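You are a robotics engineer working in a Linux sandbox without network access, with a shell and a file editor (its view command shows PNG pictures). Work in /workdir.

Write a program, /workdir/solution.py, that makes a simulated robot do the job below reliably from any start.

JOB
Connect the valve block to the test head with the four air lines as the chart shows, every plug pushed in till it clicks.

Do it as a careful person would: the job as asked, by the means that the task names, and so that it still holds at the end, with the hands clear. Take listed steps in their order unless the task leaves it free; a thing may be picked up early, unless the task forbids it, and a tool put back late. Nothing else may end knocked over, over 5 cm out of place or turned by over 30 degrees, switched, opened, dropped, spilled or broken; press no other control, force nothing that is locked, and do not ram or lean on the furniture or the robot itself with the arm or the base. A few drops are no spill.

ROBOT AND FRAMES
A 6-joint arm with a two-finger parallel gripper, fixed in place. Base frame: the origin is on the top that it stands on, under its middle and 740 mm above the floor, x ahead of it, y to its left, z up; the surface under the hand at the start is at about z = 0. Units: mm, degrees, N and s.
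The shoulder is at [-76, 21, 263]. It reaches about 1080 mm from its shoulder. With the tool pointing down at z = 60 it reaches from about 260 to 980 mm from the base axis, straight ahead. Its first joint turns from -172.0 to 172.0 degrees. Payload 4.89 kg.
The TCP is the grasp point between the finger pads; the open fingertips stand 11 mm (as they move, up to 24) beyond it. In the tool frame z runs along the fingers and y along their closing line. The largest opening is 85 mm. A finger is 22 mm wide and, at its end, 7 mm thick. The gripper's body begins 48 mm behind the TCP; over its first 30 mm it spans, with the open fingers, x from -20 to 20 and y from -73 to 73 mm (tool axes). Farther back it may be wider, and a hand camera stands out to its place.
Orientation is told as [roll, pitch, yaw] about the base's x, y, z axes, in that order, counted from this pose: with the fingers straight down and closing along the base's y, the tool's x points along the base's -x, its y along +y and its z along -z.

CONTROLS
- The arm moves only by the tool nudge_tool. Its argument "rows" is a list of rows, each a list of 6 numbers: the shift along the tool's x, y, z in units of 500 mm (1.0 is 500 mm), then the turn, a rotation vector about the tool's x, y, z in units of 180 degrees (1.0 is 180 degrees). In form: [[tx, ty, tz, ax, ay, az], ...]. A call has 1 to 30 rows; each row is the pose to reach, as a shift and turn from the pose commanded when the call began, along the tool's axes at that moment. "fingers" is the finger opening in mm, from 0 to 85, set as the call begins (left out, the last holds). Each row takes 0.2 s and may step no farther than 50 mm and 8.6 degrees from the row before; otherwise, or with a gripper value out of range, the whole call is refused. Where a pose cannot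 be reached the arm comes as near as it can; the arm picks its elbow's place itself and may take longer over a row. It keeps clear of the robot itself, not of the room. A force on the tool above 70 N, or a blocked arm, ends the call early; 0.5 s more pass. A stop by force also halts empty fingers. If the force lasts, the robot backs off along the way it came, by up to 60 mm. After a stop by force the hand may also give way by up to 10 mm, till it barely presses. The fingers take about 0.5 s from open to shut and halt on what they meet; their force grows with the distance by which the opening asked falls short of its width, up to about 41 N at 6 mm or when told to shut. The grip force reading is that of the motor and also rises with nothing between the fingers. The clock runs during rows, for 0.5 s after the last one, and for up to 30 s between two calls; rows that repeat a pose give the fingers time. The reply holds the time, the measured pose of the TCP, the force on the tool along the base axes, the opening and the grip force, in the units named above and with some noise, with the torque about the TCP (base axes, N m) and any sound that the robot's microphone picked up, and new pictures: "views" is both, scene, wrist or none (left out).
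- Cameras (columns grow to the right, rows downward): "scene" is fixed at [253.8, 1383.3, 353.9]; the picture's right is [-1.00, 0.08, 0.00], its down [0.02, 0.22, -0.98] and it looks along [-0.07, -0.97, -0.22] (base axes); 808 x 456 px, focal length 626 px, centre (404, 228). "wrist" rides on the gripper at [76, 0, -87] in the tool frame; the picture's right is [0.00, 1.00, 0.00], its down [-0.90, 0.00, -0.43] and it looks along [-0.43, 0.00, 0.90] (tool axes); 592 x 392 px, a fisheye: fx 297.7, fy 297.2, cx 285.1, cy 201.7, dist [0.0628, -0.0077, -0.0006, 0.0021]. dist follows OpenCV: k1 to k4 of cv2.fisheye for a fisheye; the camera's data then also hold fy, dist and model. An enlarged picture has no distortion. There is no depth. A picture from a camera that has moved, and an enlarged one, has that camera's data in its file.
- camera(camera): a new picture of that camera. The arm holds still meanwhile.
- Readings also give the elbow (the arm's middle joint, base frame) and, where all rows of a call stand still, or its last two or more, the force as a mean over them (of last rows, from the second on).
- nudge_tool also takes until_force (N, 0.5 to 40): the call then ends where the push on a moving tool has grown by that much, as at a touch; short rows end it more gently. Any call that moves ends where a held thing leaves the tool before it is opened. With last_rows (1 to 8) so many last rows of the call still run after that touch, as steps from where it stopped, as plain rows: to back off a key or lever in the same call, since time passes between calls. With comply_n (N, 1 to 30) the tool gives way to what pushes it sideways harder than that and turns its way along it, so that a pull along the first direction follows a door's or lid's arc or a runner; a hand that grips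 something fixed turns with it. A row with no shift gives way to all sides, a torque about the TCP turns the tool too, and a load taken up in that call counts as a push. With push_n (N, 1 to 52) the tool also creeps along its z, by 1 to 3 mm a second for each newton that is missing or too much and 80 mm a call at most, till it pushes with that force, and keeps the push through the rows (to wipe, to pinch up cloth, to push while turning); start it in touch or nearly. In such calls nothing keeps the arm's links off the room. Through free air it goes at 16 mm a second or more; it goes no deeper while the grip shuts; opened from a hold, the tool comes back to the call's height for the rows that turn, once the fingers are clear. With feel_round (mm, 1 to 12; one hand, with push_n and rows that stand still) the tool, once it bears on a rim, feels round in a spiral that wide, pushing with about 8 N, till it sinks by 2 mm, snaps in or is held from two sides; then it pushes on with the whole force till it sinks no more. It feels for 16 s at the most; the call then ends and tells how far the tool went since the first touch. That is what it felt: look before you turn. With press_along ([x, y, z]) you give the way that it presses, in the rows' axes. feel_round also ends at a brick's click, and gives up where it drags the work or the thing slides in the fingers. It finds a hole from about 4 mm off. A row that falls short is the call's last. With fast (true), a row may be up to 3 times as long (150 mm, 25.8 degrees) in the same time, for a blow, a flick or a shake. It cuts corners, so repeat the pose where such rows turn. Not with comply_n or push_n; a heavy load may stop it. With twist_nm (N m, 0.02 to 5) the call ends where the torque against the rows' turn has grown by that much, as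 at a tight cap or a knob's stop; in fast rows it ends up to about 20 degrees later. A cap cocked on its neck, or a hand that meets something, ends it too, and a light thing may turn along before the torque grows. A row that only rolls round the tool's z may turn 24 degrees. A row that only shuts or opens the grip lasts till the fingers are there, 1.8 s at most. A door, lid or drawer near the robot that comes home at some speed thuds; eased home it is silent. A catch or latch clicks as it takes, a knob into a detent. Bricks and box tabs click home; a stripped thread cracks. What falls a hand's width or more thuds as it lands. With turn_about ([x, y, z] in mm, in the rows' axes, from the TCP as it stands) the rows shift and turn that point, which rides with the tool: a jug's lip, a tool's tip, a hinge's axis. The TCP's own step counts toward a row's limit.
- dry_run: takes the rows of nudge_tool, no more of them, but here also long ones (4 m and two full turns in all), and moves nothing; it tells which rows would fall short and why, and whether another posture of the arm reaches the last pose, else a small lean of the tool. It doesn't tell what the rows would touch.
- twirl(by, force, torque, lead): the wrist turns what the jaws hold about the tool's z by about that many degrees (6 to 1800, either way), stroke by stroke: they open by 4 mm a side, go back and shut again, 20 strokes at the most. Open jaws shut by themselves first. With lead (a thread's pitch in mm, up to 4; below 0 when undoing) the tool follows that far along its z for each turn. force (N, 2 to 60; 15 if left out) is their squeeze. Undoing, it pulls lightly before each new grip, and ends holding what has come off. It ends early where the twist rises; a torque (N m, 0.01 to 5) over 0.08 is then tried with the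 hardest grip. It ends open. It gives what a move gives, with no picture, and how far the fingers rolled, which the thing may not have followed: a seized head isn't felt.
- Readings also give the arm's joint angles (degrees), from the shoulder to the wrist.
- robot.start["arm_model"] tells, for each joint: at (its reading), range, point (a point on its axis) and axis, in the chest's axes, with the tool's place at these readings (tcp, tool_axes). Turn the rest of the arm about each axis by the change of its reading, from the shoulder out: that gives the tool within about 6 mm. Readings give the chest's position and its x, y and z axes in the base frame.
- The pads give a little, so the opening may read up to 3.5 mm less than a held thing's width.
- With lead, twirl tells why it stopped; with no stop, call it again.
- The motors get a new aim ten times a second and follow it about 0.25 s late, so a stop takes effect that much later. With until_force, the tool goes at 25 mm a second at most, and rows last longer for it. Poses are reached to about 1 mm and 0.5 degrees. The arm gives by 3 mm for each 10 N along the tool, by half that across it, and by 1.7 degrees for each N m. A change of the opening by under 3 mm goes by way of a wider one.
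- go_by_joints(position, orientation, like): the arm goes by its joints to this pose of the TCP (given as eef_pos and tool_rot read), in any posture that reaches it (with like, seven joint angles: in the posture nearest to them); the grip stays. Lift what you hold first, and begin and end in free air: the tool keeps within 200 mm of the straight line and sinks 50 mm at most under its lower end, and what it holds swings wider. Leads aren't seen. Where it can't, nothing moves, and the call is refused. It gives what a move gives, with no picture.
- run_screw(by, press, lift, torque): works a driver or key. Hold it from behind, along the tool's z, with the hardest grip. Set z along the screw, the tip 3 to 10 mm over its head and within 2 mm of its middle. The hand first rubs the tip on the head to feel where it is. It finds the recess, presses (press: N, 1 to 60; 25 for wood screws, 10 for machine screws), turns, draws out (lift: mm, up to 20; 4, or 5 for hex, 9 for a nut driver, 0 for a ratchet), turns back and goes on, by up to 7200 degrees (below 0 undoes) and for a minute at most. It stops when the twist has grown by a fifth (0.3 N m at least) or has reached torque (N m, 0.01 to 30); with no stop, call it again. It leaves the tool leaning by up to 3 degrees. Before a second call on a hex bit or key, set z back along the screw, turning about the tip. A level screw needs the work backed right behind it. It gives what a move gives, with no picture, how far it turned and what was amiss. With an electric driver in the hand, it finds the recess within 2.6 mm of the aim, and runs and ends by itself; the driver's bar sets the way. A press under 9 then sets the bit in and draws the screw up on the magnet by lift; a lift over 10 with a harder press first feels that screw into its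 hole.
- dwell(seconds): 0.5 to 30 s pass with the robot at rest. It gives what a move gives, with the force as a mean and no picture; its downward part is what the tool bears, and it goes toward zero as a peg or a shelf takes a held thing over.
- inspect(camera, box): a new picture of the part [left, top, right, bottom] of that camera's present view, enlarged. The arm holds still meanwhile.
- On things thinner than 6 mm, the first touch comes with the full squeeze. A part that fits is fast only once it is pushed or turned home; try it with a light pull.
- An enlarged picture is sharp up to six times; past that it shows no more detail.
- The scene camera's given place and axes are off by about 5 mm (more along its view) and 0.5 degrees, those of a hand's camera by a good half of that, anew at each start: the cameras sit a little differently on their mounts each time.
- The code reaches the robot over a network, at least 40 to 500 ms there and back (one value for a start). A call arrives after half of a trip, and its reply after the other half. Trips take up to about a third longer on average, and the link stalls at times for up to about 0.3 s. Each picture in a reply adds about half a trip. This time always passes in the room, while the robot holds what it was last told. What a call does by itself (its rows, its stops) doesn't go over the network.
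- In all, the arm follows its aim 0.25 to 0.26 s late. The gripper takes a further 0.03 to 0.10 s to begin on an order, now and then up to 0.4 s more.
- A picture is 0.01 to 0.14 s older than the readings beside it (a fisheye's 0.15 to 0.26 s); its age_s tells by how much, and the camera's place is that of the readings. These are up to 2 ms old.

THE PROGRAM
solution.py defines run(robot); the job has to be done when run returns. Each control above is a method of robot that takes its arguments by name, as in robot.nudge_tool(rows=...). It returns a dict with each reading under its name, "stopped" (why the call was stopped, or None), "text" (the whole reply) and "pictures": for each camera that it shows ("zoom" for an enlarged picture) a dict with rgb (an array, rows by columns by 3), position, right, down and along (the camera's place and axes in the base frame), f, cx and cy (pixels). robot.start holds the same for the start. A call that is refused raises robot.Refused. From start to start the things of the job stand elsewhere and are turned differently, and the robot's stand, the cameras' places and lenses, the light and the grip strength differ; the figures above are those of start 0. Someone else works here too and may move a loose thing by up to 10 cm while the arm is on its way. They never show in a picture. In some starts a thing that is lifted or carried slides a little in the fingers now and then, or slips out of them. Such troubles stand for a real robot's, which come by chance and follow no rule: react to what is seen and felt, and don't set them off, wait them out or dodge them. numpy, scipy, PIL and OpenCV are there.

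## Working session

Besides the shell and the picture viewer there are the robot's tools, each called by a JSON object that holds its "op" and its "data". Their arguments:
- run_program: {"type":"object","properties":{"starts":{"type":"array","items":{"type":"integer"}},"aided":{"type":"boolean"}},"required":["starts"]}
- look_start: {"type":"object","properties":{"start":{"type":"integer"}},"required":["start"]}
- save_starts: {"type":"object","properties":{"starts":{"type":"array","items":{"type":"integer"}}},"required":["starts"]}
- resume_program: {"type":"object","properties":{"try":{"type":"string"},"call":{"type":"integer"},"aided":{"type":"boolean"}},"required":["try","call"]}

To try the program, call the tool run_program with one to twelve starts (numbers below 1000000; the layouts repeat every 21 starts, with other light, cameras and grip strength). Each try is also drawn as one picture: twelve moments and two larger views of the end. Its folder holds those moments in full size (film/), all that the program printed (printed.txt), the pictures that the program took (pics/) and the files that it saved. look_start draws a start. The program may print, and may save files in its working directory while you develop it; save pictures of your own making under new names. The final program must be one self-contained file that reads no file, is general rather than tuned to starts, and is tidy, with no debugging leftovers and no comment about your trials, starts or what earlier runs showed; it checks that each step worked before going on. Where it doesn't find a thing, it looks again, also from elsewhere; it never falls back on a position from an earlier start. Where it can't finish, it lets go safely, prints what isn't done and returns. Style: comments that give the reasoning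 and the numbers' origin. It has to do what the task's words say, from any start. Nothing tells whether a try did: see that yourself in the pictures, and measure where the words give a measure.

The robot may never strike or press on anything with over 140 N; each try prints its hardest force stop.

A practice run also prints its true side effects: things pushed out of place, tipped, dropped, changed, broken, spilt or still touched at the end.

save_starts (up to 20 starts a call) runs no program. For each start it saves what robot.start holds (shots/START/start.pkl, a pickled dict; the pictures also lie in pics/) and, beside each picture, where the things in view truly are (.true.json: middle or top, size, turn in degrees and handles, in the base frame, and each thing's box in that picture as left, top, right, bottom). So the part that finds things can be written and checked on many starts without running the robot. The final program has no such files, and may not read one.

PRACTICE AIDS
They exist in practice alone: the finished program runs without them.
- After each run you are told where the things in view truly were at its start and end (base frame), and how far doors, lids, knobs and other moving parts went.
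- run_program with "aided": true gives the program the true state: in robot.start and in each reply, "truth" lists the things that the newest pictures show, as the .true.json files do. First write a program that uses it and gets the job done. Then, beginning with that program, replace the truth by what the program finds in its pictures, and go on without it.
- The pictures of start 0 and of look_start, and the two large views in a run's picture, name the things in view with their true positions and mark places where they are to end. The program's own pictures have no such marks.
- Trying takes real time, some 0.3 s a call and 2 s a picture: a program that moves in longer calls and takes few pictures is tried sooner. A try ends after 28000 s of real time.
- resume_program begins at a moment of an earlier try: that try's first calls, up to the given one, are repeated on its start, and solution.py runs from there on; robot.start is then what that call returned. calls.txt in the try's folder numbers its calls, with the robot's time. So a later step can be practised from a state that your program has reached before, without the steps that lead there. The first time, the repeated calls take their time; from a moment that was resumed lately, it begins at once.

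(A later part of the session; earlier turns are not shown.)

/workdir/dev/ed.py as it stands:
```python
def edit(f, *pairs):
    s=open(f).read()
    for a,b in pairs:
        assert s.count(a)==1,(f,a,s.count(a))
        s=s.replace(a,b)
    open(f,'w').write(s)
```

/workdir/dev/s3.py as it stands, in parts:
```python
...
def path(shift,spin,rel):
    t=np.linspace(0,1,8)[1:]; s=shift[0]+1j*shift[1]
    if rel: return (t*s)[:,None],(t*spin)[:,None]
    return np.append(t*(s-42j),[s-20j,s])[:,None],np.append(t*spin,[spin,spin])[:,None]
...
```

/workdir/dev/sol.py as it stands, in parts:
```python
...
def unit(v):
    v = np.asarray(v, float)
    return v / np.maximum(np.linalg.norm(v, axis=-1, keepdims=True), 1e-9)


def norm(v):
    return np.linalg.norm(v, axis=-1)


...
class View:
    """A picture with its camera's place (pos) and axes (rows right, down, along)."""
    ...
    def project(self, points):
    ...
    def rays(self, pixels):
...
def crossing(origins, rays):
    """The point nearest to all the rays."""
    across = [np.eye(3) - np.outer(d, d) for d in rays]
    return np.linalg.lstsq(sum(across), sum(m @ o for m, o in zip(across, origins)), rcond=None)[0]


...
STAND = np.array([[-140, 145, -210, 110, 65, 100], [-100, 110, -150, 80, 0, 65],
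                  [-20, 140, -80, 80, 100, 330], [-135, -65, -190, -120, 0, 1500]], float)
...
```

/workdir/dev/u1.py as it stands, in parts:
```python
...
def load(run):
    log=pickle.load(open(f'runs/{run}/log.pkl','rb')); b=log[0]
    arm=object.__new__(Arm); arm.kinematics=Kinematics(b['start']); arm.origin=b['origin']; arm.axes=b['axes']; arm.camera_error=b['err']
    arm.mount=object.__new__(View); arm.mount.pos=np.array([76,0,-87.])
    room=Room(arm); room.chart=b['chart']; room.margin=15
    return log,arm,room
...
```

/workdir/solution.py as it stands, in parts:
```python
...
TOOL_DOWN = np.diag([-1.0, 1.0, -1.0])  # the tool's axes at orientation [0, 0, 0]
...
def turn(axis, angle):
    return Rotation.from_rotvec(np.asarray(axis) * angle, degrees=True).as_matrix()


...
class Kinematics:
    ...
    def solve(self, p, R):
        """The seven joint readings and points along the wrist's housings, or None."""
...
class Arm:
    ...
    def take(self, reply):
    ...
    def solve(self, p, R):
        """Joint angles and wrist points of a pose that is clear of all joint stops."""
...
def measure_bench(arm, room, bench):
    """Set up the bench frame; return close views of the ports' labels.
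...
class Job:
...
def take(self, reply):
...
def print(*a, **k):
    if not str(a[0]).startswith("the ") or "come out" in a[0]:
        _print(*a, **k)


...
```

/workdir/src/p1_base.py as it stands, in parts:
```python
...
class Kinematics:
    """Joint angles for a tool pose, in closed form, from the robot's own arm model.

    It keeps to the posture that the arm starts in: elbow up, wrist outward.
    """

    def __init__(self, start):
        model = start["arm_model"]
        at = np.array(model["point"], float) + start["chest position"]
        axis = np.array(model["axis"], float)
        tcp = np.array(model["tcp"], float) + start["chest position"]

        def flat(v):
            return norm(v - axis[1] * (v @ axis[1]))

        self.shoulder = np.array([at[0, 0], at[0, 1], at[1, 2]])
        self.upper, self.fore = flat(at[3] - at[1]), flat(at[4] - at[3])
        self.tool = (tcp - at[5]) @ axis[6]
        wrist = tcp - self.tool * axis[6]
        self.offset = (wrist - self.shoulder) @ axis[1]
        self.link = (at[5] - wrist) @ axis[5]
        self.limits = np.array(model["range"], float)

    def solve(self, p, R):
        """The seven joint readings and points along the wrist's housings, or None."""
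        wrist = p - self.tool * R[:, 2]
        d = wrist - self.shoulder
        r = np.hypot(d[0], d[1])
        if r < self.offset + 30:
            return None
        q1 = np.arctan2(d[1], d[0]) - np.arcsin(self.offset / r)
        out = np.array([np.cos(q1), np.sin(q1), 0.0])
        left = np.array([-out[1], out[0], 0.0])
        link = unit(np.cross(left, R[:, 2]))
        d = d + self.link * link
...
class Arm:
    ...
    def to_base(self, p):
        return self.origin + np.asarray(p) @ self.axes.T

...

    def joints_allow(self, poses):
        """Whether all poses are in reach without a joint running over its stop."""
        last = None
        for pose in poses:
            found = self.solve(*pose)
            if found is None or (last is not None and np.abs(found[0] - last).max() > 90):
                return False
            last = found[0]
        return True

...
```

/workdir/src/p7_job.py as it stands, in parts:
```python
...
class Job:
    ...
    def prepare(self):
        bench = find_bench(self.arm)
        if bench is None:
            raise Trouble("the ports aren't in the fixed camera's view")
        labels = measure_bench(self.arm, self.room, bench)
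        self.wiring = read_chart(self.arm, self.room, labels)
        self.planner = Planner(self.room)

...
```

```bash
cd /workdir; python - <<'E'
import pickle,numpy as np
for s in range(40):
    d=pickle.load(open(f'shots/{s}/start.pkl','rb'))
    print(s,*[d[k] for k in ('eef_pos','joint angles','elbow')])
print(d['arm_model'])
E
```

```text
0 [9.5, 557.7, 325.2] [81.3, 9.3, 0.0, 97.8, 107.1, 90.0, 81.3] [60.2, 69.7, 679.2]
1 [550.5, 304.8, 372.7] [18.5, 10.2, 0.0, 89.6, 99.9, 90.0, 18.4] [127.7, 32.0, 678.6]
2 [259.2, 539.7, 344.4] [56.3, 10.7, 0.0, 93.2, 103.9, 90.0, 56.3] [95.7, 69.3, 679.6]
3 [38.8, -591.4, 342.9] [-105.1, 12.9, 0.0, 90.7, 103.6, 90.0, -105.1] [40.8, -94.9, 677.3]
4 [397.9, 422.9, 371.1] [37.0, 5.3, 0.0, 95.4, 100.7, 90.0, 37.0] [90.1, 25.5, 685.2]
5 [150.8, 449.9, 311.7] [61.6, -4.0, 0.0, 113.9, 109.9, 90.0, 61.6] [40.1, -23.3, 685.2]
6 [624.0, -85.0, 355.2] [-22.2, 9.9, 0.0, 92.6, 102.5, 90.0, -22.1] [131.1, -22.8, 681.9]
7 [452.3, 431.6, 291.7] [34.4, 13.9, 0.0, 97.3, 111.2, 90.0, 34.4] [139.2, 63.7, 676.4]
8 [551.4, 236.7, 295.2] [11.5, 8.8, 0.0, 103.0, 111.8, 90.0, 11.5] [122.1, 19.4, 683.2]
9 [460.7, 194.4, 363.5] [8.4, -8.1, 0.0, 109.6, 101.6, 90.0, 8.4] [-2.3, -0.9, 684.1]
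10 [20.8, -525.9, 312.9] [-109.0, 5.5, 0.0, 104.1, 109.6, 90.0, -108.9] [52.0, -39.2, 682.7]
11 [508.1, 192.2, 346.7] [7.3, -1.4, 0.0, 106.0, 104.6, 90.0, 7.3] [48.0, 4.2, 689.3]
12 [239.1, 434.9, 365.0] [51.1, -4.4, 0.0, 106.2, 101.7, 90.0, 51.1] [35.3, -19.3, 685.3]
13 [569.1, 245.4, 290.8] [12.0, 11.6, 0.0, 100.4, 112.0, 90.0, 12.0] [140.3, 27.4, 679.1]
14 [459.5, -226.6, 293.9] [-46.5, -3.0, 0.0, 115.7, 112.7, 90.0, -46.5] [48.7, 20.7, 686.7]
15 [367.9, 398.2, 341.2] [36.8, 1.0, 0.0, 104.5, 105.5, 90.0, 36.8] [61.4, 10.2, 690.1]
16 [591.3, -107.6, 305.7] [-25.8, 7.9, 0.0, 102.4, 110.3, 90.0, -25.7] [115.4, -22.6, 683.3]
17 [543.0, -84.9, 367.3] [-25.9, -1.6, 0.0, 103.2, 101.6, 90.0, -25.9] [53.2, 9.5, 687.5]
18 [190.0, 389.3, 317.6] [52.5, -11.6, 0.0, 119.4, 107.8, 90.0, 52.5] [2.4, -62.9, 678.7]
19 [435.0, -200.1, 343.5] [-46.3, -10.3, 0.0, 114.4, 104.1, 90.1, -46.2] [11.4, 59.7, 680.4]
20 [481.5, 362.7, 353.6] [26.8, 7.8, 0.0, 95.2, 103.0, 90.0, 26.8] [107.4, 31.2, 685.5]
21 [311.4, 327.6, 342.2] [33.6, -12.2, 0.0, 116.1, 103.9, 90.0, 33.6] [-19.0, -43.5, 676.9]
22 [626.3, 62.2, 385.3] [-7.4, 8.9, 0.0, 89.3, 98.2, 90.0, -7.4] [125.4, 0.4, 683.0]
23 [386.2, 254.6, 284.3] [19.1, -9.2, 0.0, 122.7, 113.5, 90.0, 19.1] [-6.3, -17.9, 684.9]
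24 [26.4, -537.5, 371.7] [-108.0, 4.9, 0.0, 95.8, 100.7, 90.0, -108.0] [53.8, -38.6, 683.0]
25 [455.9, 359.6, 291.7] [27.7, 7.5, 0.0, 105.0, 112.6, 90.0, 27.7] [103.9, 32.6, 685.4]
26 [283.3, 485.2, 317.3] [50.7, 6.2, 0.0, 102.6, 108.8, 90.0, 50.7] [82.4, 39.1, 683.7]
27 [177.7, -596.8, 360.7] [-91.5, 14.7, 0.0, 85.7, 100.5, 90.0, -91.4] [64.4, -106.1, 675.7]
28 [237.1, 416.6, 359.3] [49.7, -6.9, 0.0, 109.1, 102.3, 90.0, 49.7] [20.5, -33.7, 685.6]
29 [536.5, 344.2, 362.8] [22.6, 11.9, 0.0, 89.0, 100.8, 89.9, 22.6] [136.4, 39.6, 679.8]
30 [467.1, 271.4, 334.1] [17.8, -0.7, 0.0, 107.3, 106.6, 90.0, 17.8] [51.1, 5.6, 687.2]
31 [-51.2, -384.7, 393.8] [93.6, -92.1, 0.0, 84.5, -7.7, 90.0, 93.7] [79.3, -423.5, 245.6]
32 [575.1, 58.2, 306.7] [-8.5, 4.6, 0.0, 106.0, 110.6, 90.0, -8.6] [93.8, 0.9, 687.3]
33 [433.6, 131.9, 347.6] [-0.3, -15.0, 0.0, 117.3, 102.3, 90.0, -0.3] [-48.6, 6.2, 672.4]
34 [416.9, 375.3, 373.2] [31.4, 2.1, 0.0, 98.6, 100.6, 90.0, 31.4] [68.6, 14.9, 686.9]
35 [228.7, -399.6, 344.7] [-85.1, -9.1, 0.0, 113.3, 104.2, 90.0, -85.0] [60.9, 67.6, 684.2]
36 [76.2, 630.1, 374.2] [76.3, 17.4, 0.0, 80.2, 97.7, 90.0, 76.3] [80.4, 125.2, 671.3]
37 [258.8, -392.9, 301.3] [-80.9, -6.2, 0.0, 117.4, 111.3, 90.0, -80.8] [58.8, 44.3, 686.4]
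38 [462.0, 290.1, 351.4] [20.1, -0.4, 0.0, 104.4, 104.0, 90.0, 20.1] [54.3, 3.8, 690.4]
39 [527.8, 150.7, 330.6] [2.0, -0.2, 0.0, 107.3, 107.1, 90.0, 2.0] [55.3, 3.6, 686.8]
{'at': [2.0, -0.21, 0.0, 107.33, 107.1, 90.01, 1.99], 'range': [[-170.0, 170.0], [-95.0, 112.0], [0.0, 0.0], [2.0, 164.0], [-66.0, 273.0], [-170.0, 170.0], [-175.0, 175.0]], 'point': [[60.0, 0.0, 0.0], [55.2, 137.9, 0.0], [55.2, 137.9, 0.0], [58.2, 6.9, 425.0], [432.6, 20.0, 309.7], [428.2, 147.0, 309.7], [528.1, 150.4, 209.7]], 'axis': [[0.0, 0.0, 1.0], [-0.035, 0.9994, 0.0], [0.0, 0.0, 0.0], [-0.035, 0.9994, 0.0], [0.035, -0.9994, 0.0], [-0.9994, -0.035, 0.0002], [-0.0002, -0.0002, -1.0]], 'slides': [False, False, False, False, False, False, False], 'tcp': [528.0, 150.4, 67.6], 'tool_axes': [[-1.0, -0.0003, 0.0002], [-0.0003, 1.0, -0.0002], [-0.0002, -0.0002, -1.0]]}
```

View /workdir/runs/028_start31/film.png

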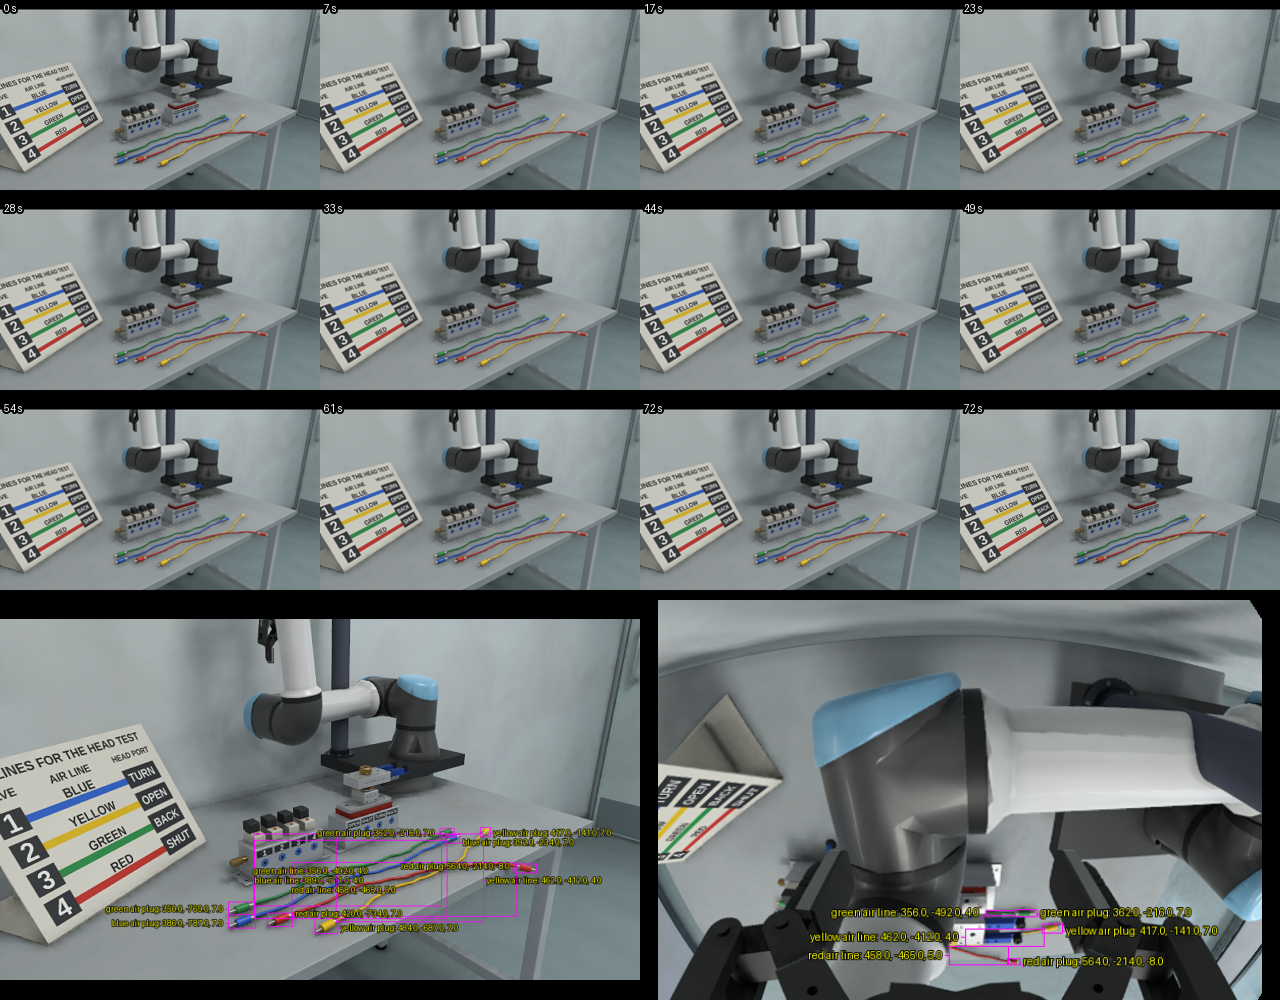

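{"op": "save_starts", "data": {"starts": [52,73,94,115,136,157,178,199,220,241,45,66,87,108,129,56,77,48,69,42]}}

```text
shots/52: start.pkl, pics/000_scene.true.json, pics/000_wrist.true.json
shots/73: start.pkl, pics/000_scene.true.json, pics/000_wrist.true.json
shots/94: start.pkl, pics/000_scene.true.json, pics/000_wrist.true.json
shots/115: start.pkl, pics/000_scene.true.json, pics/000_wrist.true.json
shots/136: start.pkl, pics/000_scene.true.json, pics/000_wrist.true.json
shots/157: start.pkl, pics/000_scene.true.json, pics/000_wrist.true.json
shots/178: start.pkl, pics/000_scene.true.json, pics/000_wrist.true.json
shots/199: start.pkl, pics/000_scene.true.json, pics/000_wrist.true.json
shots/220: start.pkl, pics/000_scene.true.json, pics/000_wrist.true.json
shots/241: start.pkl, pics/000_scene.true.json, pics/000_wrist.true.json
shots/45: start.pkl, pics/000_scene.true.json, pics/000_wrist.true.json
shots/66: start.pkl, pics/000_scene.true.json, pics/000_wrist.true.json
shots/87: start.pkl, pics/000_scene.true.json, pics/000_wrist.true.json
shots/108: start.pkl, pics/000_scene.true.json, pics/000_wrist.true.json
shots/129: start.pkl, pics/000_scene.true.json, pics/000_wrist.true.json
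shots/56: start.pkl, pics/000_scene.true.json, pics/000_wrist.true.json
shots/77: start.pkl, pics/000_scene.true.json, pics/000_wrist.true.json
shots/48: start.pkl, pics/000_scene.true.json, pics/000_wrist.true.json
shots/69: start.pkl, pics/000_scene.true.json, pics/000_wrist.true.json
shots/42: start.pkl, pics/000_scene.true.json, pics/000_wrist.true.json
```

```bash
cd /workdir; python - <<'E'
import pickle,numpy as np
for s in [52, 73, 94, 115, 136, 157, 178, 199, 220, 241, 45, 66, 87, 108, 129, 56, 77, 48, 69, 42]:
    d=pickle.load(open(f'shots/{s}/start.pkl','rb'))
    print(s,s%21,*[d[k] for k in ('eef_pos','joint angles','elbow')])
E
```

```text
52 10 [266.1, -512.9, 354.0] [-82.1, 7.3, 0.0, 95.7, 103.0, 90.0, -82.1] [73.6, -54.2, 684.8]
73 10 [311.9, -512.7, 376.4] [-77.4, 9.3, 0.0, 90.1, 99.4, 90.0, -77.3] [79.8, -69.6, 680.5]
94 10 [62.7, -475.7, 335.8] [-106.0, -2.7, 0.0, 109.0, 106.3, 90.0, -105.9] [71.1, 17.8, 687.4]
115 10 [329.0, -519.4, 287.5] [-75.8, 14.4, 0.0, 97.3, 111.7, 90.0, -75.8] [90.9, -104.8, 674.6]
136 10 [78.4, -600.3, 342.7] [-101.1, 14.1, 0.0, 89.2, 103.3, 90.0, -101.0] [46.9, -100.6, 675.4]
157 10 [88.0, -537.5, 286.2] [-101.4, 8.3, 0.0, 105.1, 113.4, 90.0, -101.3] [54.0, -58.7, 684.6]
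178 10 [437.6, -448.8, 286.9] [-63.1, 14.7, 0.0, 97.1, 111.7, 90.0, -63.0] [115.4, -94.1, 673.7]
199 10 [479.4, -119.0, 302.0] [-33.7, -6.7, 0.0, 117.8, 111.1, 90.0, -33.6] [18.7, 31.7, 684.9]
220 10 [142.9, -407.8, 340.3] [-97.3, -11.7, 0.0, 116.0, 104.3, 90.0, -97.2] [79.1, 83.7, 678.5]
241 10 [297.0, -354.0, 361.8] [-74.5, -10.9, 0.0, 112.1, 101.3, 90.0, -74.5] [47.8, 79.9, 680.4]
45 3 [321.8, -467.3, 294.8] [-75.2, 7.5, 0.0, 104.6, 112.1, 90.0, -75.2] [81.3, -52.1, 685.4]
66 3 [590.7, -195.3, 377.7] [-33.9, 8.5, 0.0, 90.9, 99.3, 90.0, -33.9] [115.8, -31.2, 683.4]
87 3 [549.5, -45.1, 333.6] [-21.1, -0.3, 0.0, 107.0, 106.7, 90.0, -21.1] [58.2, 6.6, 691.9]
108 3 [231.7, -485.9, 370.5] [-85.6, 1.8, 0.0, 99.3, 101.1, 90.0, -85.6] [66.2, -11.0, 688.3]
129 3 [194.9, -395.5, 286.9] [-89.9, -8.7, 0.0, 121.9, 113.2, 90.0, -89.9] [67.8, 65.1, 682.1]
56 14 [73.8, -607.8, 297.7] [-101.4, 16.8, 0.0, 92.6, 109.4, 90.0, -101.4] [40.4, -123.2, 669.4]
77 14 [453.1, -68.7, 326.4] [-29.5, -13.8, 0.0, 119.7, 106.0, 90.1, -29.6] [-23.8, 57.3, 676.0]
48 6 [503.2, -202.5, 344.6] [-40.5, -1.2, 0.0, 106.2, 105.0, 90.0, -40.4] [54.7, 11.8, 690.1]
69 6 [286.8, -505.1, 298.3] [-79.8, 9.7, 0.0, 101.5, 111.2, 90.0, -79.8] [79.9, -71.3, 681.6]
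42 0 [66.0, 498.1, 379.0] [73.7, -0.9, 0.0, 100.7, 99.9, 90.0, 73.7] [50.1, -3.3, 688.3]
```

```bash
cd /workdir; cat > dev/x_t4.py <<'E'


def run(robot):
    job = Job(robot); arm, room = job.arm, job.room
    np.set_printoptions(precision=0, suppress=True, linewidth=170)
    print(vars(arm.kinematics), arm.joints, arm.kinematics.solve(*arm.pose))
    for z in (0, 100, 200, 300):
      for b in (0, 40, 80, 120):
        p = turn(Z, b) @ (arm.p * (1.3, 1.3, 1)) + z * Z
        R = turn(Z, b) @ arm.R
        found = arm.kinematics.solve(p, R)
        if found is None: continue
        rot = Rotation.from_matrix(R @ TOOL_DOWN).as_euler("xyz", degrees=True)
        try:
            r = robot.go_by_joints(position=p.tolist(), orientation=rot.tolist(), like=found[0].tolist())
            arm.take(r)
            print("went", z, b, p, found[0], r["text"][:900])
            if abs(arm.joints - found[0]).max() < 10:
                robot.camera(camera="scene")
                return
        except robot.Refused as e:
            print("refused", z, b, p, found[0], str(e)[:400])
E
cat src/p*.py dev/x_t4.py > solution.py
```

```text
(no output)
```

{"op": "run_program", "data": {"starts": [31]}}

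```text
start 31: the program ran to its end; ended at 3 s after 16 calls; force stops 0; side effects: none; picture: runs/030_start31/film.png
truly, at the start (base frame, mm): blue air line middle [389.0, -511.0, 4.0]; blue air plug middle [386.0, -787.0, 7.0], turned -4.0 degrees; blue air plug middle [392.0, -234.0, 7.0], turned -2.0 degrees; yellow air line middle [462.0, -412.0, 4.0]; yellow air plug middle [484.0, -687.0, 7.0], turned 3.0 degrees; yellow air plug middle [417.0, -141.0, 7.0], turned 13.0 degrees; green air line middle [356.0, -492.0, 4.0]; green air plug middle [350.0, -769.0, 7.0], turned -10.0 degrees; green air plug middle [362.0, -216.0, 7.0], turned -5.0 degrees; red air line middle [458.0, -465.0, 5.0]; red air plug middle [420.0, -734.0, 7.0], turned 179.0 degrees; red air plug middle [564.0, -214.0, -8.0], turned 39.0 degrees
truly, at the end (base frame, mm): blue air line middle [389.0, -511.0, 4.0]; blue air plug middle [386.0, -787.0, 7.0], turned -4.0 degrees; blue air plug middle [392.0, -234.0, 7.0], turned -2.0 degrees; yellow air line middle [462.0, -412.0, 4.0]; yellow air plug middle [484.0, -687.0, 7.0], turned 3.0 degrees; yellow air plug middle [417.0, -141.0, 7.0], turned 13.0 degrees; green air line middle [356.0, -492.0, 4.0]; green air plug middle [350.0, -769.0, 7.0], turned -10.0 degrees; green air plug middle [362.0, -216.0, 7.0], turned -5.0 degrees; red air line middle [458.0, -465.0, 5.0]; red air plug middle [420.0, -734.0, 7.0], turned 179.0 degrees; red air plug middle [564.0, -214.0, -8.0], turned 39.0 degrees
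{'shoulder': array([ 59.,   0., 263.]), 'upper': np.float64(424.9871294905259), 'fore': np.float64(392.0042359143028), 'tool': np.float64(242.10000000000008), 'offset': np.float64(134.0161), 'link': np.float64(99.99730000000001), 'limits': array([[-170.,  170.],
       [ -95.,  112.],
       [   0.,    0.],
       [   2.,  164.],
       [ -66.,  273.],
       [-170.,  170.],
       [-175.,  175.]])} [ 94. -92.   0.  84.  -8.  90.  94.] (array([-126.,  -15.,    0.,  111.,   95.,   90., -125.]), array([[ -51., -385.,  636.],
       [   7., -303.,  636.],
       [ -48., -264.,  636.],
       [-102., -225.,  636.],
       [ -34., -130.,  647.]]))
refused 0 0 [ -67. -500.  394.] [-119.    1.    0.   96.   98.   90. -119.] it found no way there; nothing moved
refused 0 40 [ 270. -426.  394.] [ -80.   -4.    0.  102.   97.   90. -120.] it found no way there; nothing moved
refused 0 80 [ 481. -152.  394.] [ -37.   -8.    0.  105.   97.   90. -117.] it found no way there; nothing moved
refused 0 120 [466. 192. 394.] [   8.   -8.    0.  105.   97.   90. -112.] it found no way there; nothing moved
refused 100 0 [ -67. -500.  494.] [-119.    1.    0.   82.   83.   90. -119.] it found no way there; nothing moved
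refused 100 40 [ 270. -426.  494.] [ -80.   -4.    0.   87.   83.   90. -120.] it found no way there; nothing moved
refused 100 80 [ 481. -152.  494.] [ -37.   -8.    0.   91.   82.   90. -117.] it found no way there; nothing moved
refused 100 120 [466. 192. 494.] [   8.   -8.    0.   90.   82.   90. -112.] it found no way there; nothing moved
refused 200 0 [ -67. -500.  594.] [-119.    5.    0.   63.   68.   90. -119.] it found no way there; nothing moved
refused 200 40 [ 270. -426.  594.] [ -80.   -1.    0.   69.   68.   90. -120.] it found no way there; nothing moved
refused 200 80 [ 481. -152.  594.] [ -37.   -5.    0.   72.   68.   90. -117.] it found no way there; nothing moved
refused 200 120 [466. 192. 594.] [   8.   -4.    0.   72.   68.   90. -112.] it found no way there; nothing moved
refused 300 0 [ -67. -500.  694.] [-119.   14.    0.   34.   48.   90. -119.] it found no way there; nothing moved
refused 300 40 [ 270. -426.  694.] [ -80.    8.    0.   43.   50.   90. -120.] it found no way there; nothing moved
refused 300 80 [ 481. -152.  694.] [ -37.    3.    0.   47.   51.   90. -117.] it found no way there; nothing moved
refused 300 120 [466. 192. 694.] [   8.    4.    0.   47.   51.   90. -112.] it found no way there; nothing moved
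```

```bash
cd /workdir; cat dev/common.py | head -30; cat > dev/v1.py <<'E'
from common import *
import pickle
ims=[]
for s in (31,10,0,12):
    d=pickle.load(open(f'shots/{s}/start.pkl','rb')); v=View(d['pictures']['scene']); im=cv2.resize(v.rgb[...,::-1],None,fx=1,fy=1).copy()
    print(v.pos)
    for b in STAND:
        c=np.array(list(itertools.product(b[:2],b[2:4],b[4:])))
        px=v.project(c)
        for i in range(8):
            for j in range(i):
                if (c[i]!=c[j]).sum()==1: cv2.line(im,tuple(px[i].round().astype(int).tolist()),tuple(px[j].round().astype(int).tolist()),(0,0,255),1)
    ims.append(im)
cv2.imwrite('dev/a.png',np.vstack([np.hstack(ims[:2]),np.hstack(ims[2:])]))
E
python dev/v1.py
```

```text
import sys, pickle, glob, json, importlib.util
import numpy as np, cv2
from PIL import Image
from lib0 import sheet
src=''.join(open(f).read() for f in sorted(glob.glob('/workdir/src/p[0-9]*.py')))
open('/workdir/dev/sol.py','w').write(src)
from sol import *
def mk(d):
    v=object.__new__(View); v.__dict__.update(d); return v
def pic(png):
    c=json.load(open(png[:-4]+'.json')); c['rgb']=np.array(Image.open(png).convert('RGB')); return c
def survey(s):
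    d=pickle.load(open(sorted(glob.glob(f'/workdir/runs/01[123]_start{s}/survey.pkl'))[-1],'rb'))
    d['views']=[mk(v) for v in d['views']]; d['labels']=[(mk(a),mk(b)) for a,b in d['labels']]
    d['chart']=mk(d['chart']); d['chartzoom']=mk(d['chartzoom'])
    class R: start=dict(d['start'],pictures={'wrist':{'position':None}})
    arm=object.__new__(Arm); arm.kinematics=Kinematics(d['start']); arm.origin=d['origin']; arm.axes=d['axes']; arm.camera_place=np.array([76,0,-87.]); d['arm']=arm
    T={}
    for t in d['truth']:
        if 'plug' in t['name']: T[(t['name'].split()[0],tuple(t['centre']))]=arm.from_base(t['centre'])
    d['plugs']=[(k[0],p) for k,p in T.items()]
    return d
[ 1016.4 -1127.    474.5]
[  888.3 -1296.1   399.6]
[ 253.8 1383.3  353.9]
[1217.4  881.8  336.7]
```

View /workdir/dev/a.png

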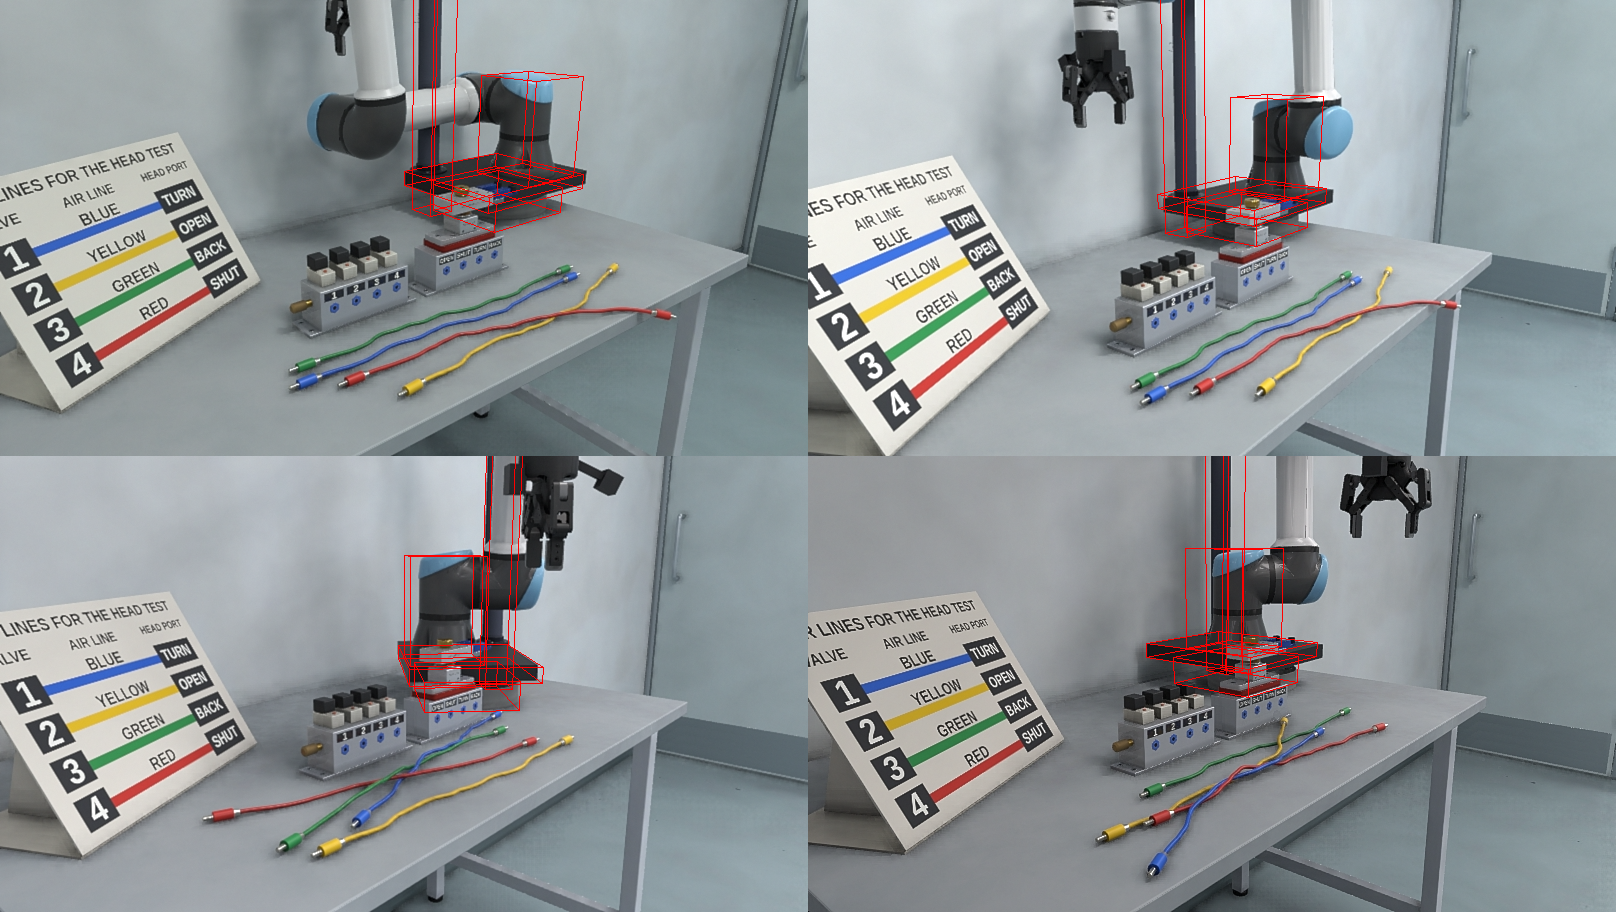

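```bash
cd /workdir; cat > dev/v1.py <<'E'
from common import *
import pickle
o=[];r=[]
for s,px in ((31,(429,60)),(10,(376,100)),(0,(497,170)),(12,(412,60))):
    d=pickle.load(open(f'shots/{s}/start.pkl','rb')); v=View(d['pictures']['scene'])
    o.append(v.pos*(1,1,0)); r.append(unit(v.rays(np.array(px))*(1,1,0)))
c=crossing(o,r); print(c,[norm(np.cross(c-a,b)).round(1) for a,b in zip(o,r)], 24*norm(c-o[0])/v.f[0])
E
python dev/v1.py
python - <<'E'
import cv2,numpy as np
ims=[cv2.imread(f'/workdir/shots/{s}/pics/000_wrist.png') for s in (31,10,94,220,35,56)]
cv2.imwrite('/workdir/dev/a.png',np.vstack([np.hstack(ims[:3]),np.hstack(ims[3:])]))
E
```

```text
[ -97.53698673 -166.06921016    0.        ] [np.float64(4.3), np.float64(6.5), np.float64(3.6), np.float64(2.3)] 57.14077373146901
```

View /workdir/dev/a.png

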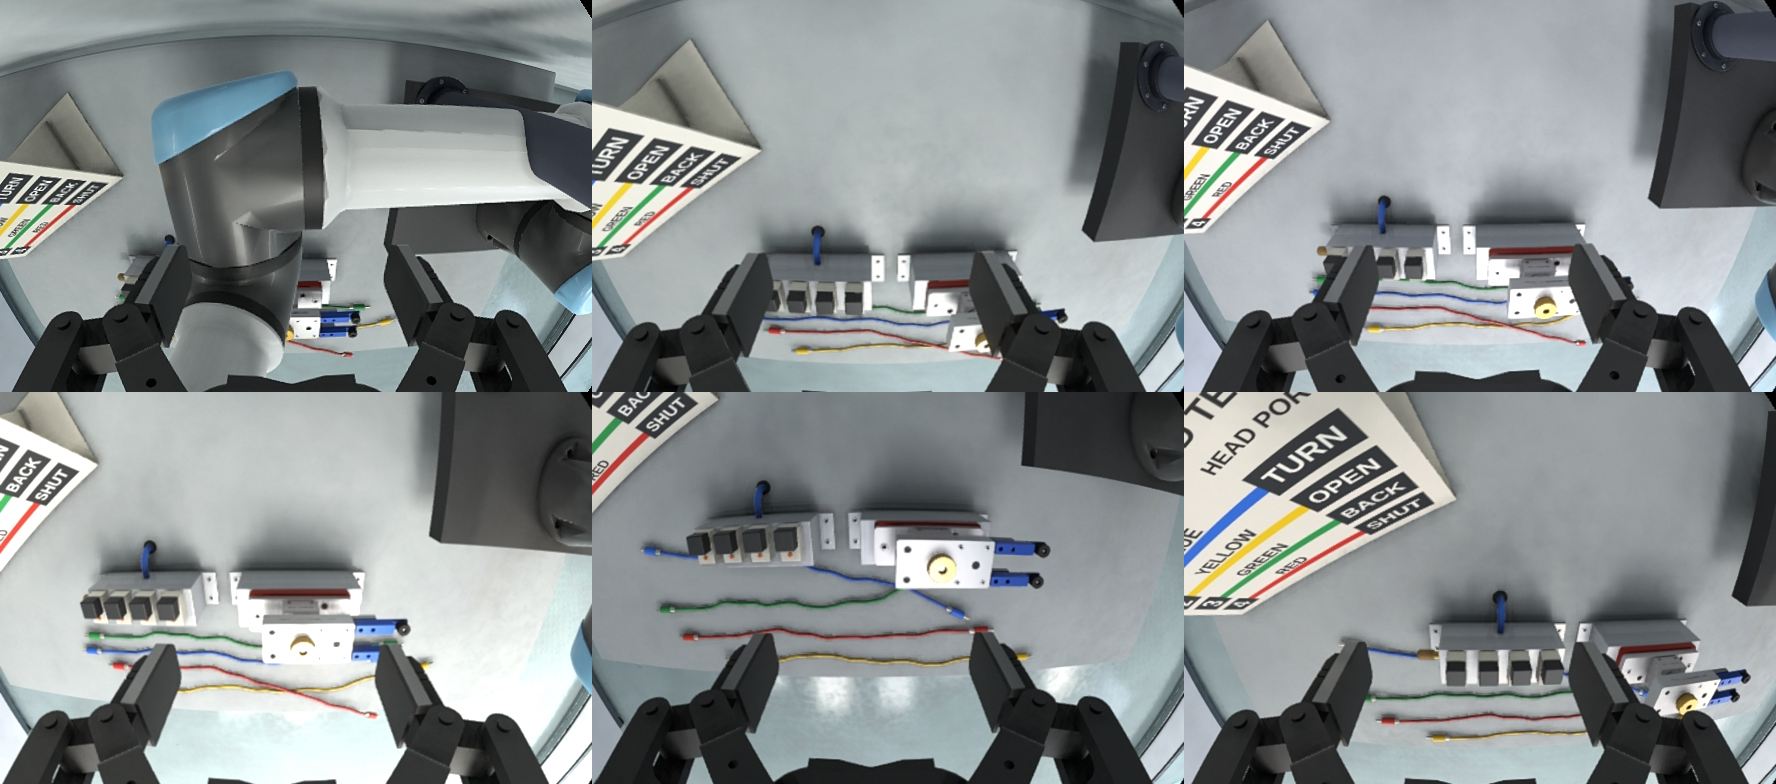

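```bash
cd /workdir; cat dev/ed.py; python - <<'E'
import sys; sys.path.insert(0,'dev')
from ed import edit
edit('src/p1_base.py',
('''    It keeps to the posture that the arm starts in: elbow up, wrist outward.
    """
''','''    It keeps to the arm's usual posture: elbow up, wrist outward.
    """
'''),
('''        self.limits = np.array(model["range"], float)

''','''        self.limits = np.array(model["range"], float)
        self.chain = list(zip(at, axis, model["at"]))
        self.first_pose = tcp, np.array(model["tool_axes"], float).T

    def pose_at(self, joints):
        """The tool's pose at these joint readings."""
        p, R = self.first_pose
        for (point, axis, first), angle in zip(self.chain[::-1], joints[::-1]):
            moved = turn(axis, angle - first)
            p, R = point + moved @ (p - point), moved @ R
        return p, R

'''),
('''    def joints_allow(self, poses):''','''    def unfold(self):
        """Bring an arm that is in any other posture into the usual one.  It is stood
        upright before it is swung round, as it sweeps the least room like that."""
        usual = self.kinematics.solve(self.to_base(self.p), self.axes @ self.R)
        if usual is not None and np.abs(usual[0] - self.joints).max() < 10:
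            return
        for goal in ([self.joints[0], 0, 0, 25, 25, *self.joints[5:]], [0, 0, 0, 25, 25, 90, 0], [0, 0, 0, 90, 90, 90, 0]):
            # In steps of 25 degrees the tool stays near enough to a straight line for the robot.
            for joints in np.linspace(self.joints, goal, int(np.abs(goal - self.joints).max() / 25) + 2)[1:]:
                p, R = self.kinematics.pose_at(joints)
                angles = Rotation.from_matrix(R @ TOOL_DOWN).as_euler("xyz", degrees=True)
                self.take(self.robot.go_by_joints(position=p.tolist(), orientation=angles.tolist(), like=joints.tolist()))

    def joints_allow(self, poses):'''))
edit('src/p7_job.py',
('''        labels = measure_bench(''','''        self.arm.unfold()
        labels = measure_bench('''))
E
cat > dev/v1.py <<'E'
from common import *
import pickle
for s in (31,10,0):
    d=pickle.load(open(f'shots/{s}/start.pkl','rb')); k=Kinematics(d)
    q=np.array([20,10,0,80,70,70,30.]); p,R=k.pose_at(q); print(k.solve(p,R)[0].round(1), np.round(d['arm_model']['tool_axes'],2).tolist())
E
python dev/v1.py
cat > dev/x_t4.py <<'E'


def run(robot):
    job = Job(robot); arm, room = job.arm, job.room
    np.set_printoptions(precision=0, suppress=True, linewidth=170)
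    take = arm.take
    def t(r):
        take(r); print(r["t"], arm.p, arm.joints, arm.stopped, [k for k in r if "leant" in k], arm.force)
    arm.take = t
    arm.unfold()
    arm.take = take
    job.prepare()
    print(job.wiring)
E
cat src/p*.py dev/x_t4.py > solution.py
```

```text
def edit(f, *pairs):
    s=open(f).read()
    for a,b in pairs:
        assert s.count(a)==1,(f,a,s.count(a))
        s=s.replace(a,b)
    open(f,'w').write(s)
[20. 10.  0. 80. 70. 70. 30.] [[-1.0, 0.0, 0.0], [0.0, 1.0, 0.0], [0.0, 0.0, -1.0]]
[20. 10.  0. 80. 70. 70. 30.] [[-1.0, 0.0, 0.0], [0.0, 1.0, -0.0], [-0.0, -0.0, -1.0]]
[20. 10.  0. 80. 70. 70. 30.] [[-1.0, 0.0, -0.0], [0.0, 1.0, 0.0], [0.0, 0.0, -1.0]]
```

{"op": "run_program", "data": {"starts": [31]}}

```text
start 31: the program crashed; ended at 2 s after 2 calls; force stops 0; side effects: none; picture: runs/031_start31/film.png
truly, at the start (base frame, mm): blue air line middle [389.0, -511.0, 4.0]; blue air plug middle [386.0, -787.0, 7.0], turned -4.0 degrees; blue air plug middle [392.0, -234.0, 7.0], turned -2.0 degrees; yellow air line middle [462.0, -412.0, 4.0]; yellow air plug middle [484.0, -687.0, 7.0], turned 3.0 degrees; yellow air plug middle [417.0, -141.0, 7.0], turned 13.0 degrees; green air line middle [356.0, -492.0, 4.0]; green air plug middle [350.0, -769.0, 7.0], turned -10.0 degrees; green air plug middle [362.0, -216.0, 7.0], turned -5.0 degrees; red air line middle [458.0, -465.0, 5.0]; red air plug middle [420.0, -734.0, 7.0], turned 179.0 degrees; red air plug middle [564.0, -214.0, -8.0], turned 39.0 degrees
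truly, at the end (base frame, mm): blue air line middle [389.0, -511.0, 4.0]; blue air plug middle [386.0, -787.0, 7.0], turned -4.0 degrees; blue air plug middle [392.0, -234.0, 7.0], turned -2.0 degrees; yellow air line middle [462.0, -412.0, 4.0]; yellow air plug middle [484.0, -687.0, 7.0], turned 3.0 degrees; yellow air plug middle [417.0, -141.0, 7.0], turned 13.0 degrees; green air line middle [356.0, -492.0, 4.0]; green air plug middle [350.0, -769.0, 7.0], turned -10.0 degrees; green air plug middle [362.0, -216.0, 7.0], turned -5.0 degrees; red air line middle [458.0, -465.0, 5.0]; red air plug middle [420.0, -734.0, 7.0], turned 179.0 degrees; red air plug middle [564.0, -214.0, -8.0], turned 39.0 degrees
2.1 [ -56. -302.  564.] [ 93. -69.   0.  70.   0.  90.  93.] None [] [ 1.  1. -1.]
Traceback (most recent call last):
  File "solution.py", line 1926, in run
    arm.unfold()
    ~~~~~~~~~~^^
  File "solution.py", line 307, in unfold
    self.take(self.robot.go_by_joints(position=p.tolist(), orientation=angles.tolist(), like=joints.tolist()))
              ~~~~~~~~~~~~~~~~~~~~~~~^^^^^^^^^^^^^^^^^^^^^^^^^^^^^^^^^^^^^^^^^^^^^^^^^^^^^^^^^^^^^^^^^^^^^^^^
Refused: it found no way there; nothing moved
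```

```bash
cd /workdir; python - <<'E'
import sys; sys.path.insert(0,'dev')
from ed import edit
edit('src/p1_base.py',
('''        """Bring an arm that is in any other posture into the usual one.  It is stood
        upright before it is swung round, as it sweeps the least room like that."""''',
'''        """Bring an arm that is in any other posture into the usual one.  It is stretched,
        which lifts the hand over the stand's post, stood upright, and only then swung round."""'''),
('''        for goal in ([self.joints[0], 0, 0, 25, 25, *self.joints[5:]], [0, 0, 0, 25, 25, 90, 0], [0, 0, 0, 90, 90, 90, 0]):
''','''        first, lean, last = self.joints[0], np.clip(self.joints[1], -60, 60), self.joints[5:]
        for goal in ([first, lean, 0, 20, 100, *last], [first, 0, 0, 20, 100, *last],
                     [0, 0, 0, 20, 100, 90, 0], [0, 0, 0, 90, 90, 90, 0]):
'''))
E
cat src/p*.py dev/x_t4.py > solution.py
```

```text
(no output)
```

{"op": "run_program", "data": {"starts": [31]}}

```text
start 31: the program ran to its end; ended at 46 s after 35 calls; force stops 0; side effects: none; picture: runs/032_start31/film.png
truly, at the start (base frame, mm): blue air line middle [389.0, -511.0, 4.0]; blue air plug middle [386.0, -787.0, 7.0], turned -4.0 degrees; blue air plug middle [392.0, -234.0, 7.0], turned -2.0 degrees; yellow air line middle [462.0, -412.0, 4.0]; yellow air plug middle [484.0, -687.0, 7.0], turned 3.0 degrees; yellow air plug middle [417.0, -141.0, 7.0], turned 13.0 degrees; green air line middle [356.0, -492.0, 4.0]; green air plug middle [350.0, -769.0, 7.0], turned -10.0 degrees; green air plug middle [362.0, -216.0, 7.0], turned -5.0 degrees; red air line middle [458.0, -465.0, 5.0]; red air plug middle [420.0, -734.0, 7.0],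 turned 179.0 degrees; red air plug middle [564.0, -214.0, -8.0], turned 39.0 degrees
truly, at the end (base frame, mm): blue air line middle [389.0, -511.0, 4.0]; blue air plug middle [386.0, -787.0, 7.0], turned -4.0 degrees; blue air plug middle [392.0, -234.0, 7.0], turned -2.0 degrees; yellow air line middle [462.0, -412.0, 4.0]; yellow air plug middle [484.0, -687.0, 7.0], turned 3.0 degrees; yellow air plug middle [417.0, -141.0, 7.0], turned 13.0 degrees; green air line middle [356.0, -492.0, 4.0]; green air plug middle [350.0, -769.0, 7.0], turned -10.0 degrees; green air plug middle [362.0, -216.0, 7.0], turned -5.0 degrees; red air line middle [458.0, -465.0, 5.0]; red air plug middle [420.0, -734.0, 7.0], turned 179.0 degrees; red air plug middle [564.0, -214.0, -8.0], turned 39.0 degrees; air line chart middle [66.0, -915.0, 133.0], turned 119.0 degrees
2.0 [ -55. -325.  508.] [ 93. -86.   0.  72.  14.  90.  94.] None [] [-0.  0. -0.]
3.3 [ -56. -306.  657.] [ 93. -79.   0.  58.  35.  90.  94.] None [] [ 0.  1. -0.]
4.6 [ -54. -341.  812.] [ 94. -73.   0.  46.  57.  90.  94.] None [] [-0. -0.  0.]
5.9 [ -49. -427.  943.] [ 93. -66.   0.  32.  78.  90.  94.] None [] [ 0.  1. -0.]
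7.2 [ -41. -547. 1025.] [ 93. -60.   0.  19.  99.  90.  94.] None [] [-0.  0. -0.]
8.5 [ -60. -255. 1165.] [ 93. -40.   0.  20. 100.  90.  94.] None [] [-1. -0. -1.]
9.7 [ -80.   67. 1195.] [ 93. -20.   0.  20. 100.  90.  94.] None [] [-0. -1.  0.]
11.0 [ -99.  380. 1113.] [ 94.   0.   0.  20. 100.  91.  94.] None [] [-0. -1.  0.]
12.3 [  64.  413. 1113.] [ 70.   0.   0.  19. 100.  90.  70.] None [] [-0.  0. -1.]
13.6 [ 228.  376. 1113.] [ 47.   0.   0.  20. 100.  90.  47.] None [] [1. 0. 0.]
15.0 [ 364.  278. 1113.] [ 23.  -0.   0.  20. 100.  89.  24.] None [] [ 0. -1.  0.]
16.5 [ 449.  134. 1113.] [ -0.  -0.   0.  20. 100.  89.   0.] None [] [ 1. -1.  0.]
17.8 [580. 133. 909.] [-0. -1.  0. 44. 97. 89.  0.] None [] [0. 0. 0.]
19.2 [616. 134. 672.] [-0. -0.  0. 67. 94. 90.  0.] None [] [-0.  1.  1.]
20.5 [551. 134. 446.] [ 0. -0.  0. 90. 90. 90.  0.] None [] [-0. -1. -1.]
{'red': (3, 5), 'green': (2, 7), 'yellow': (1, 4), 'blue': (0, 6)}
```

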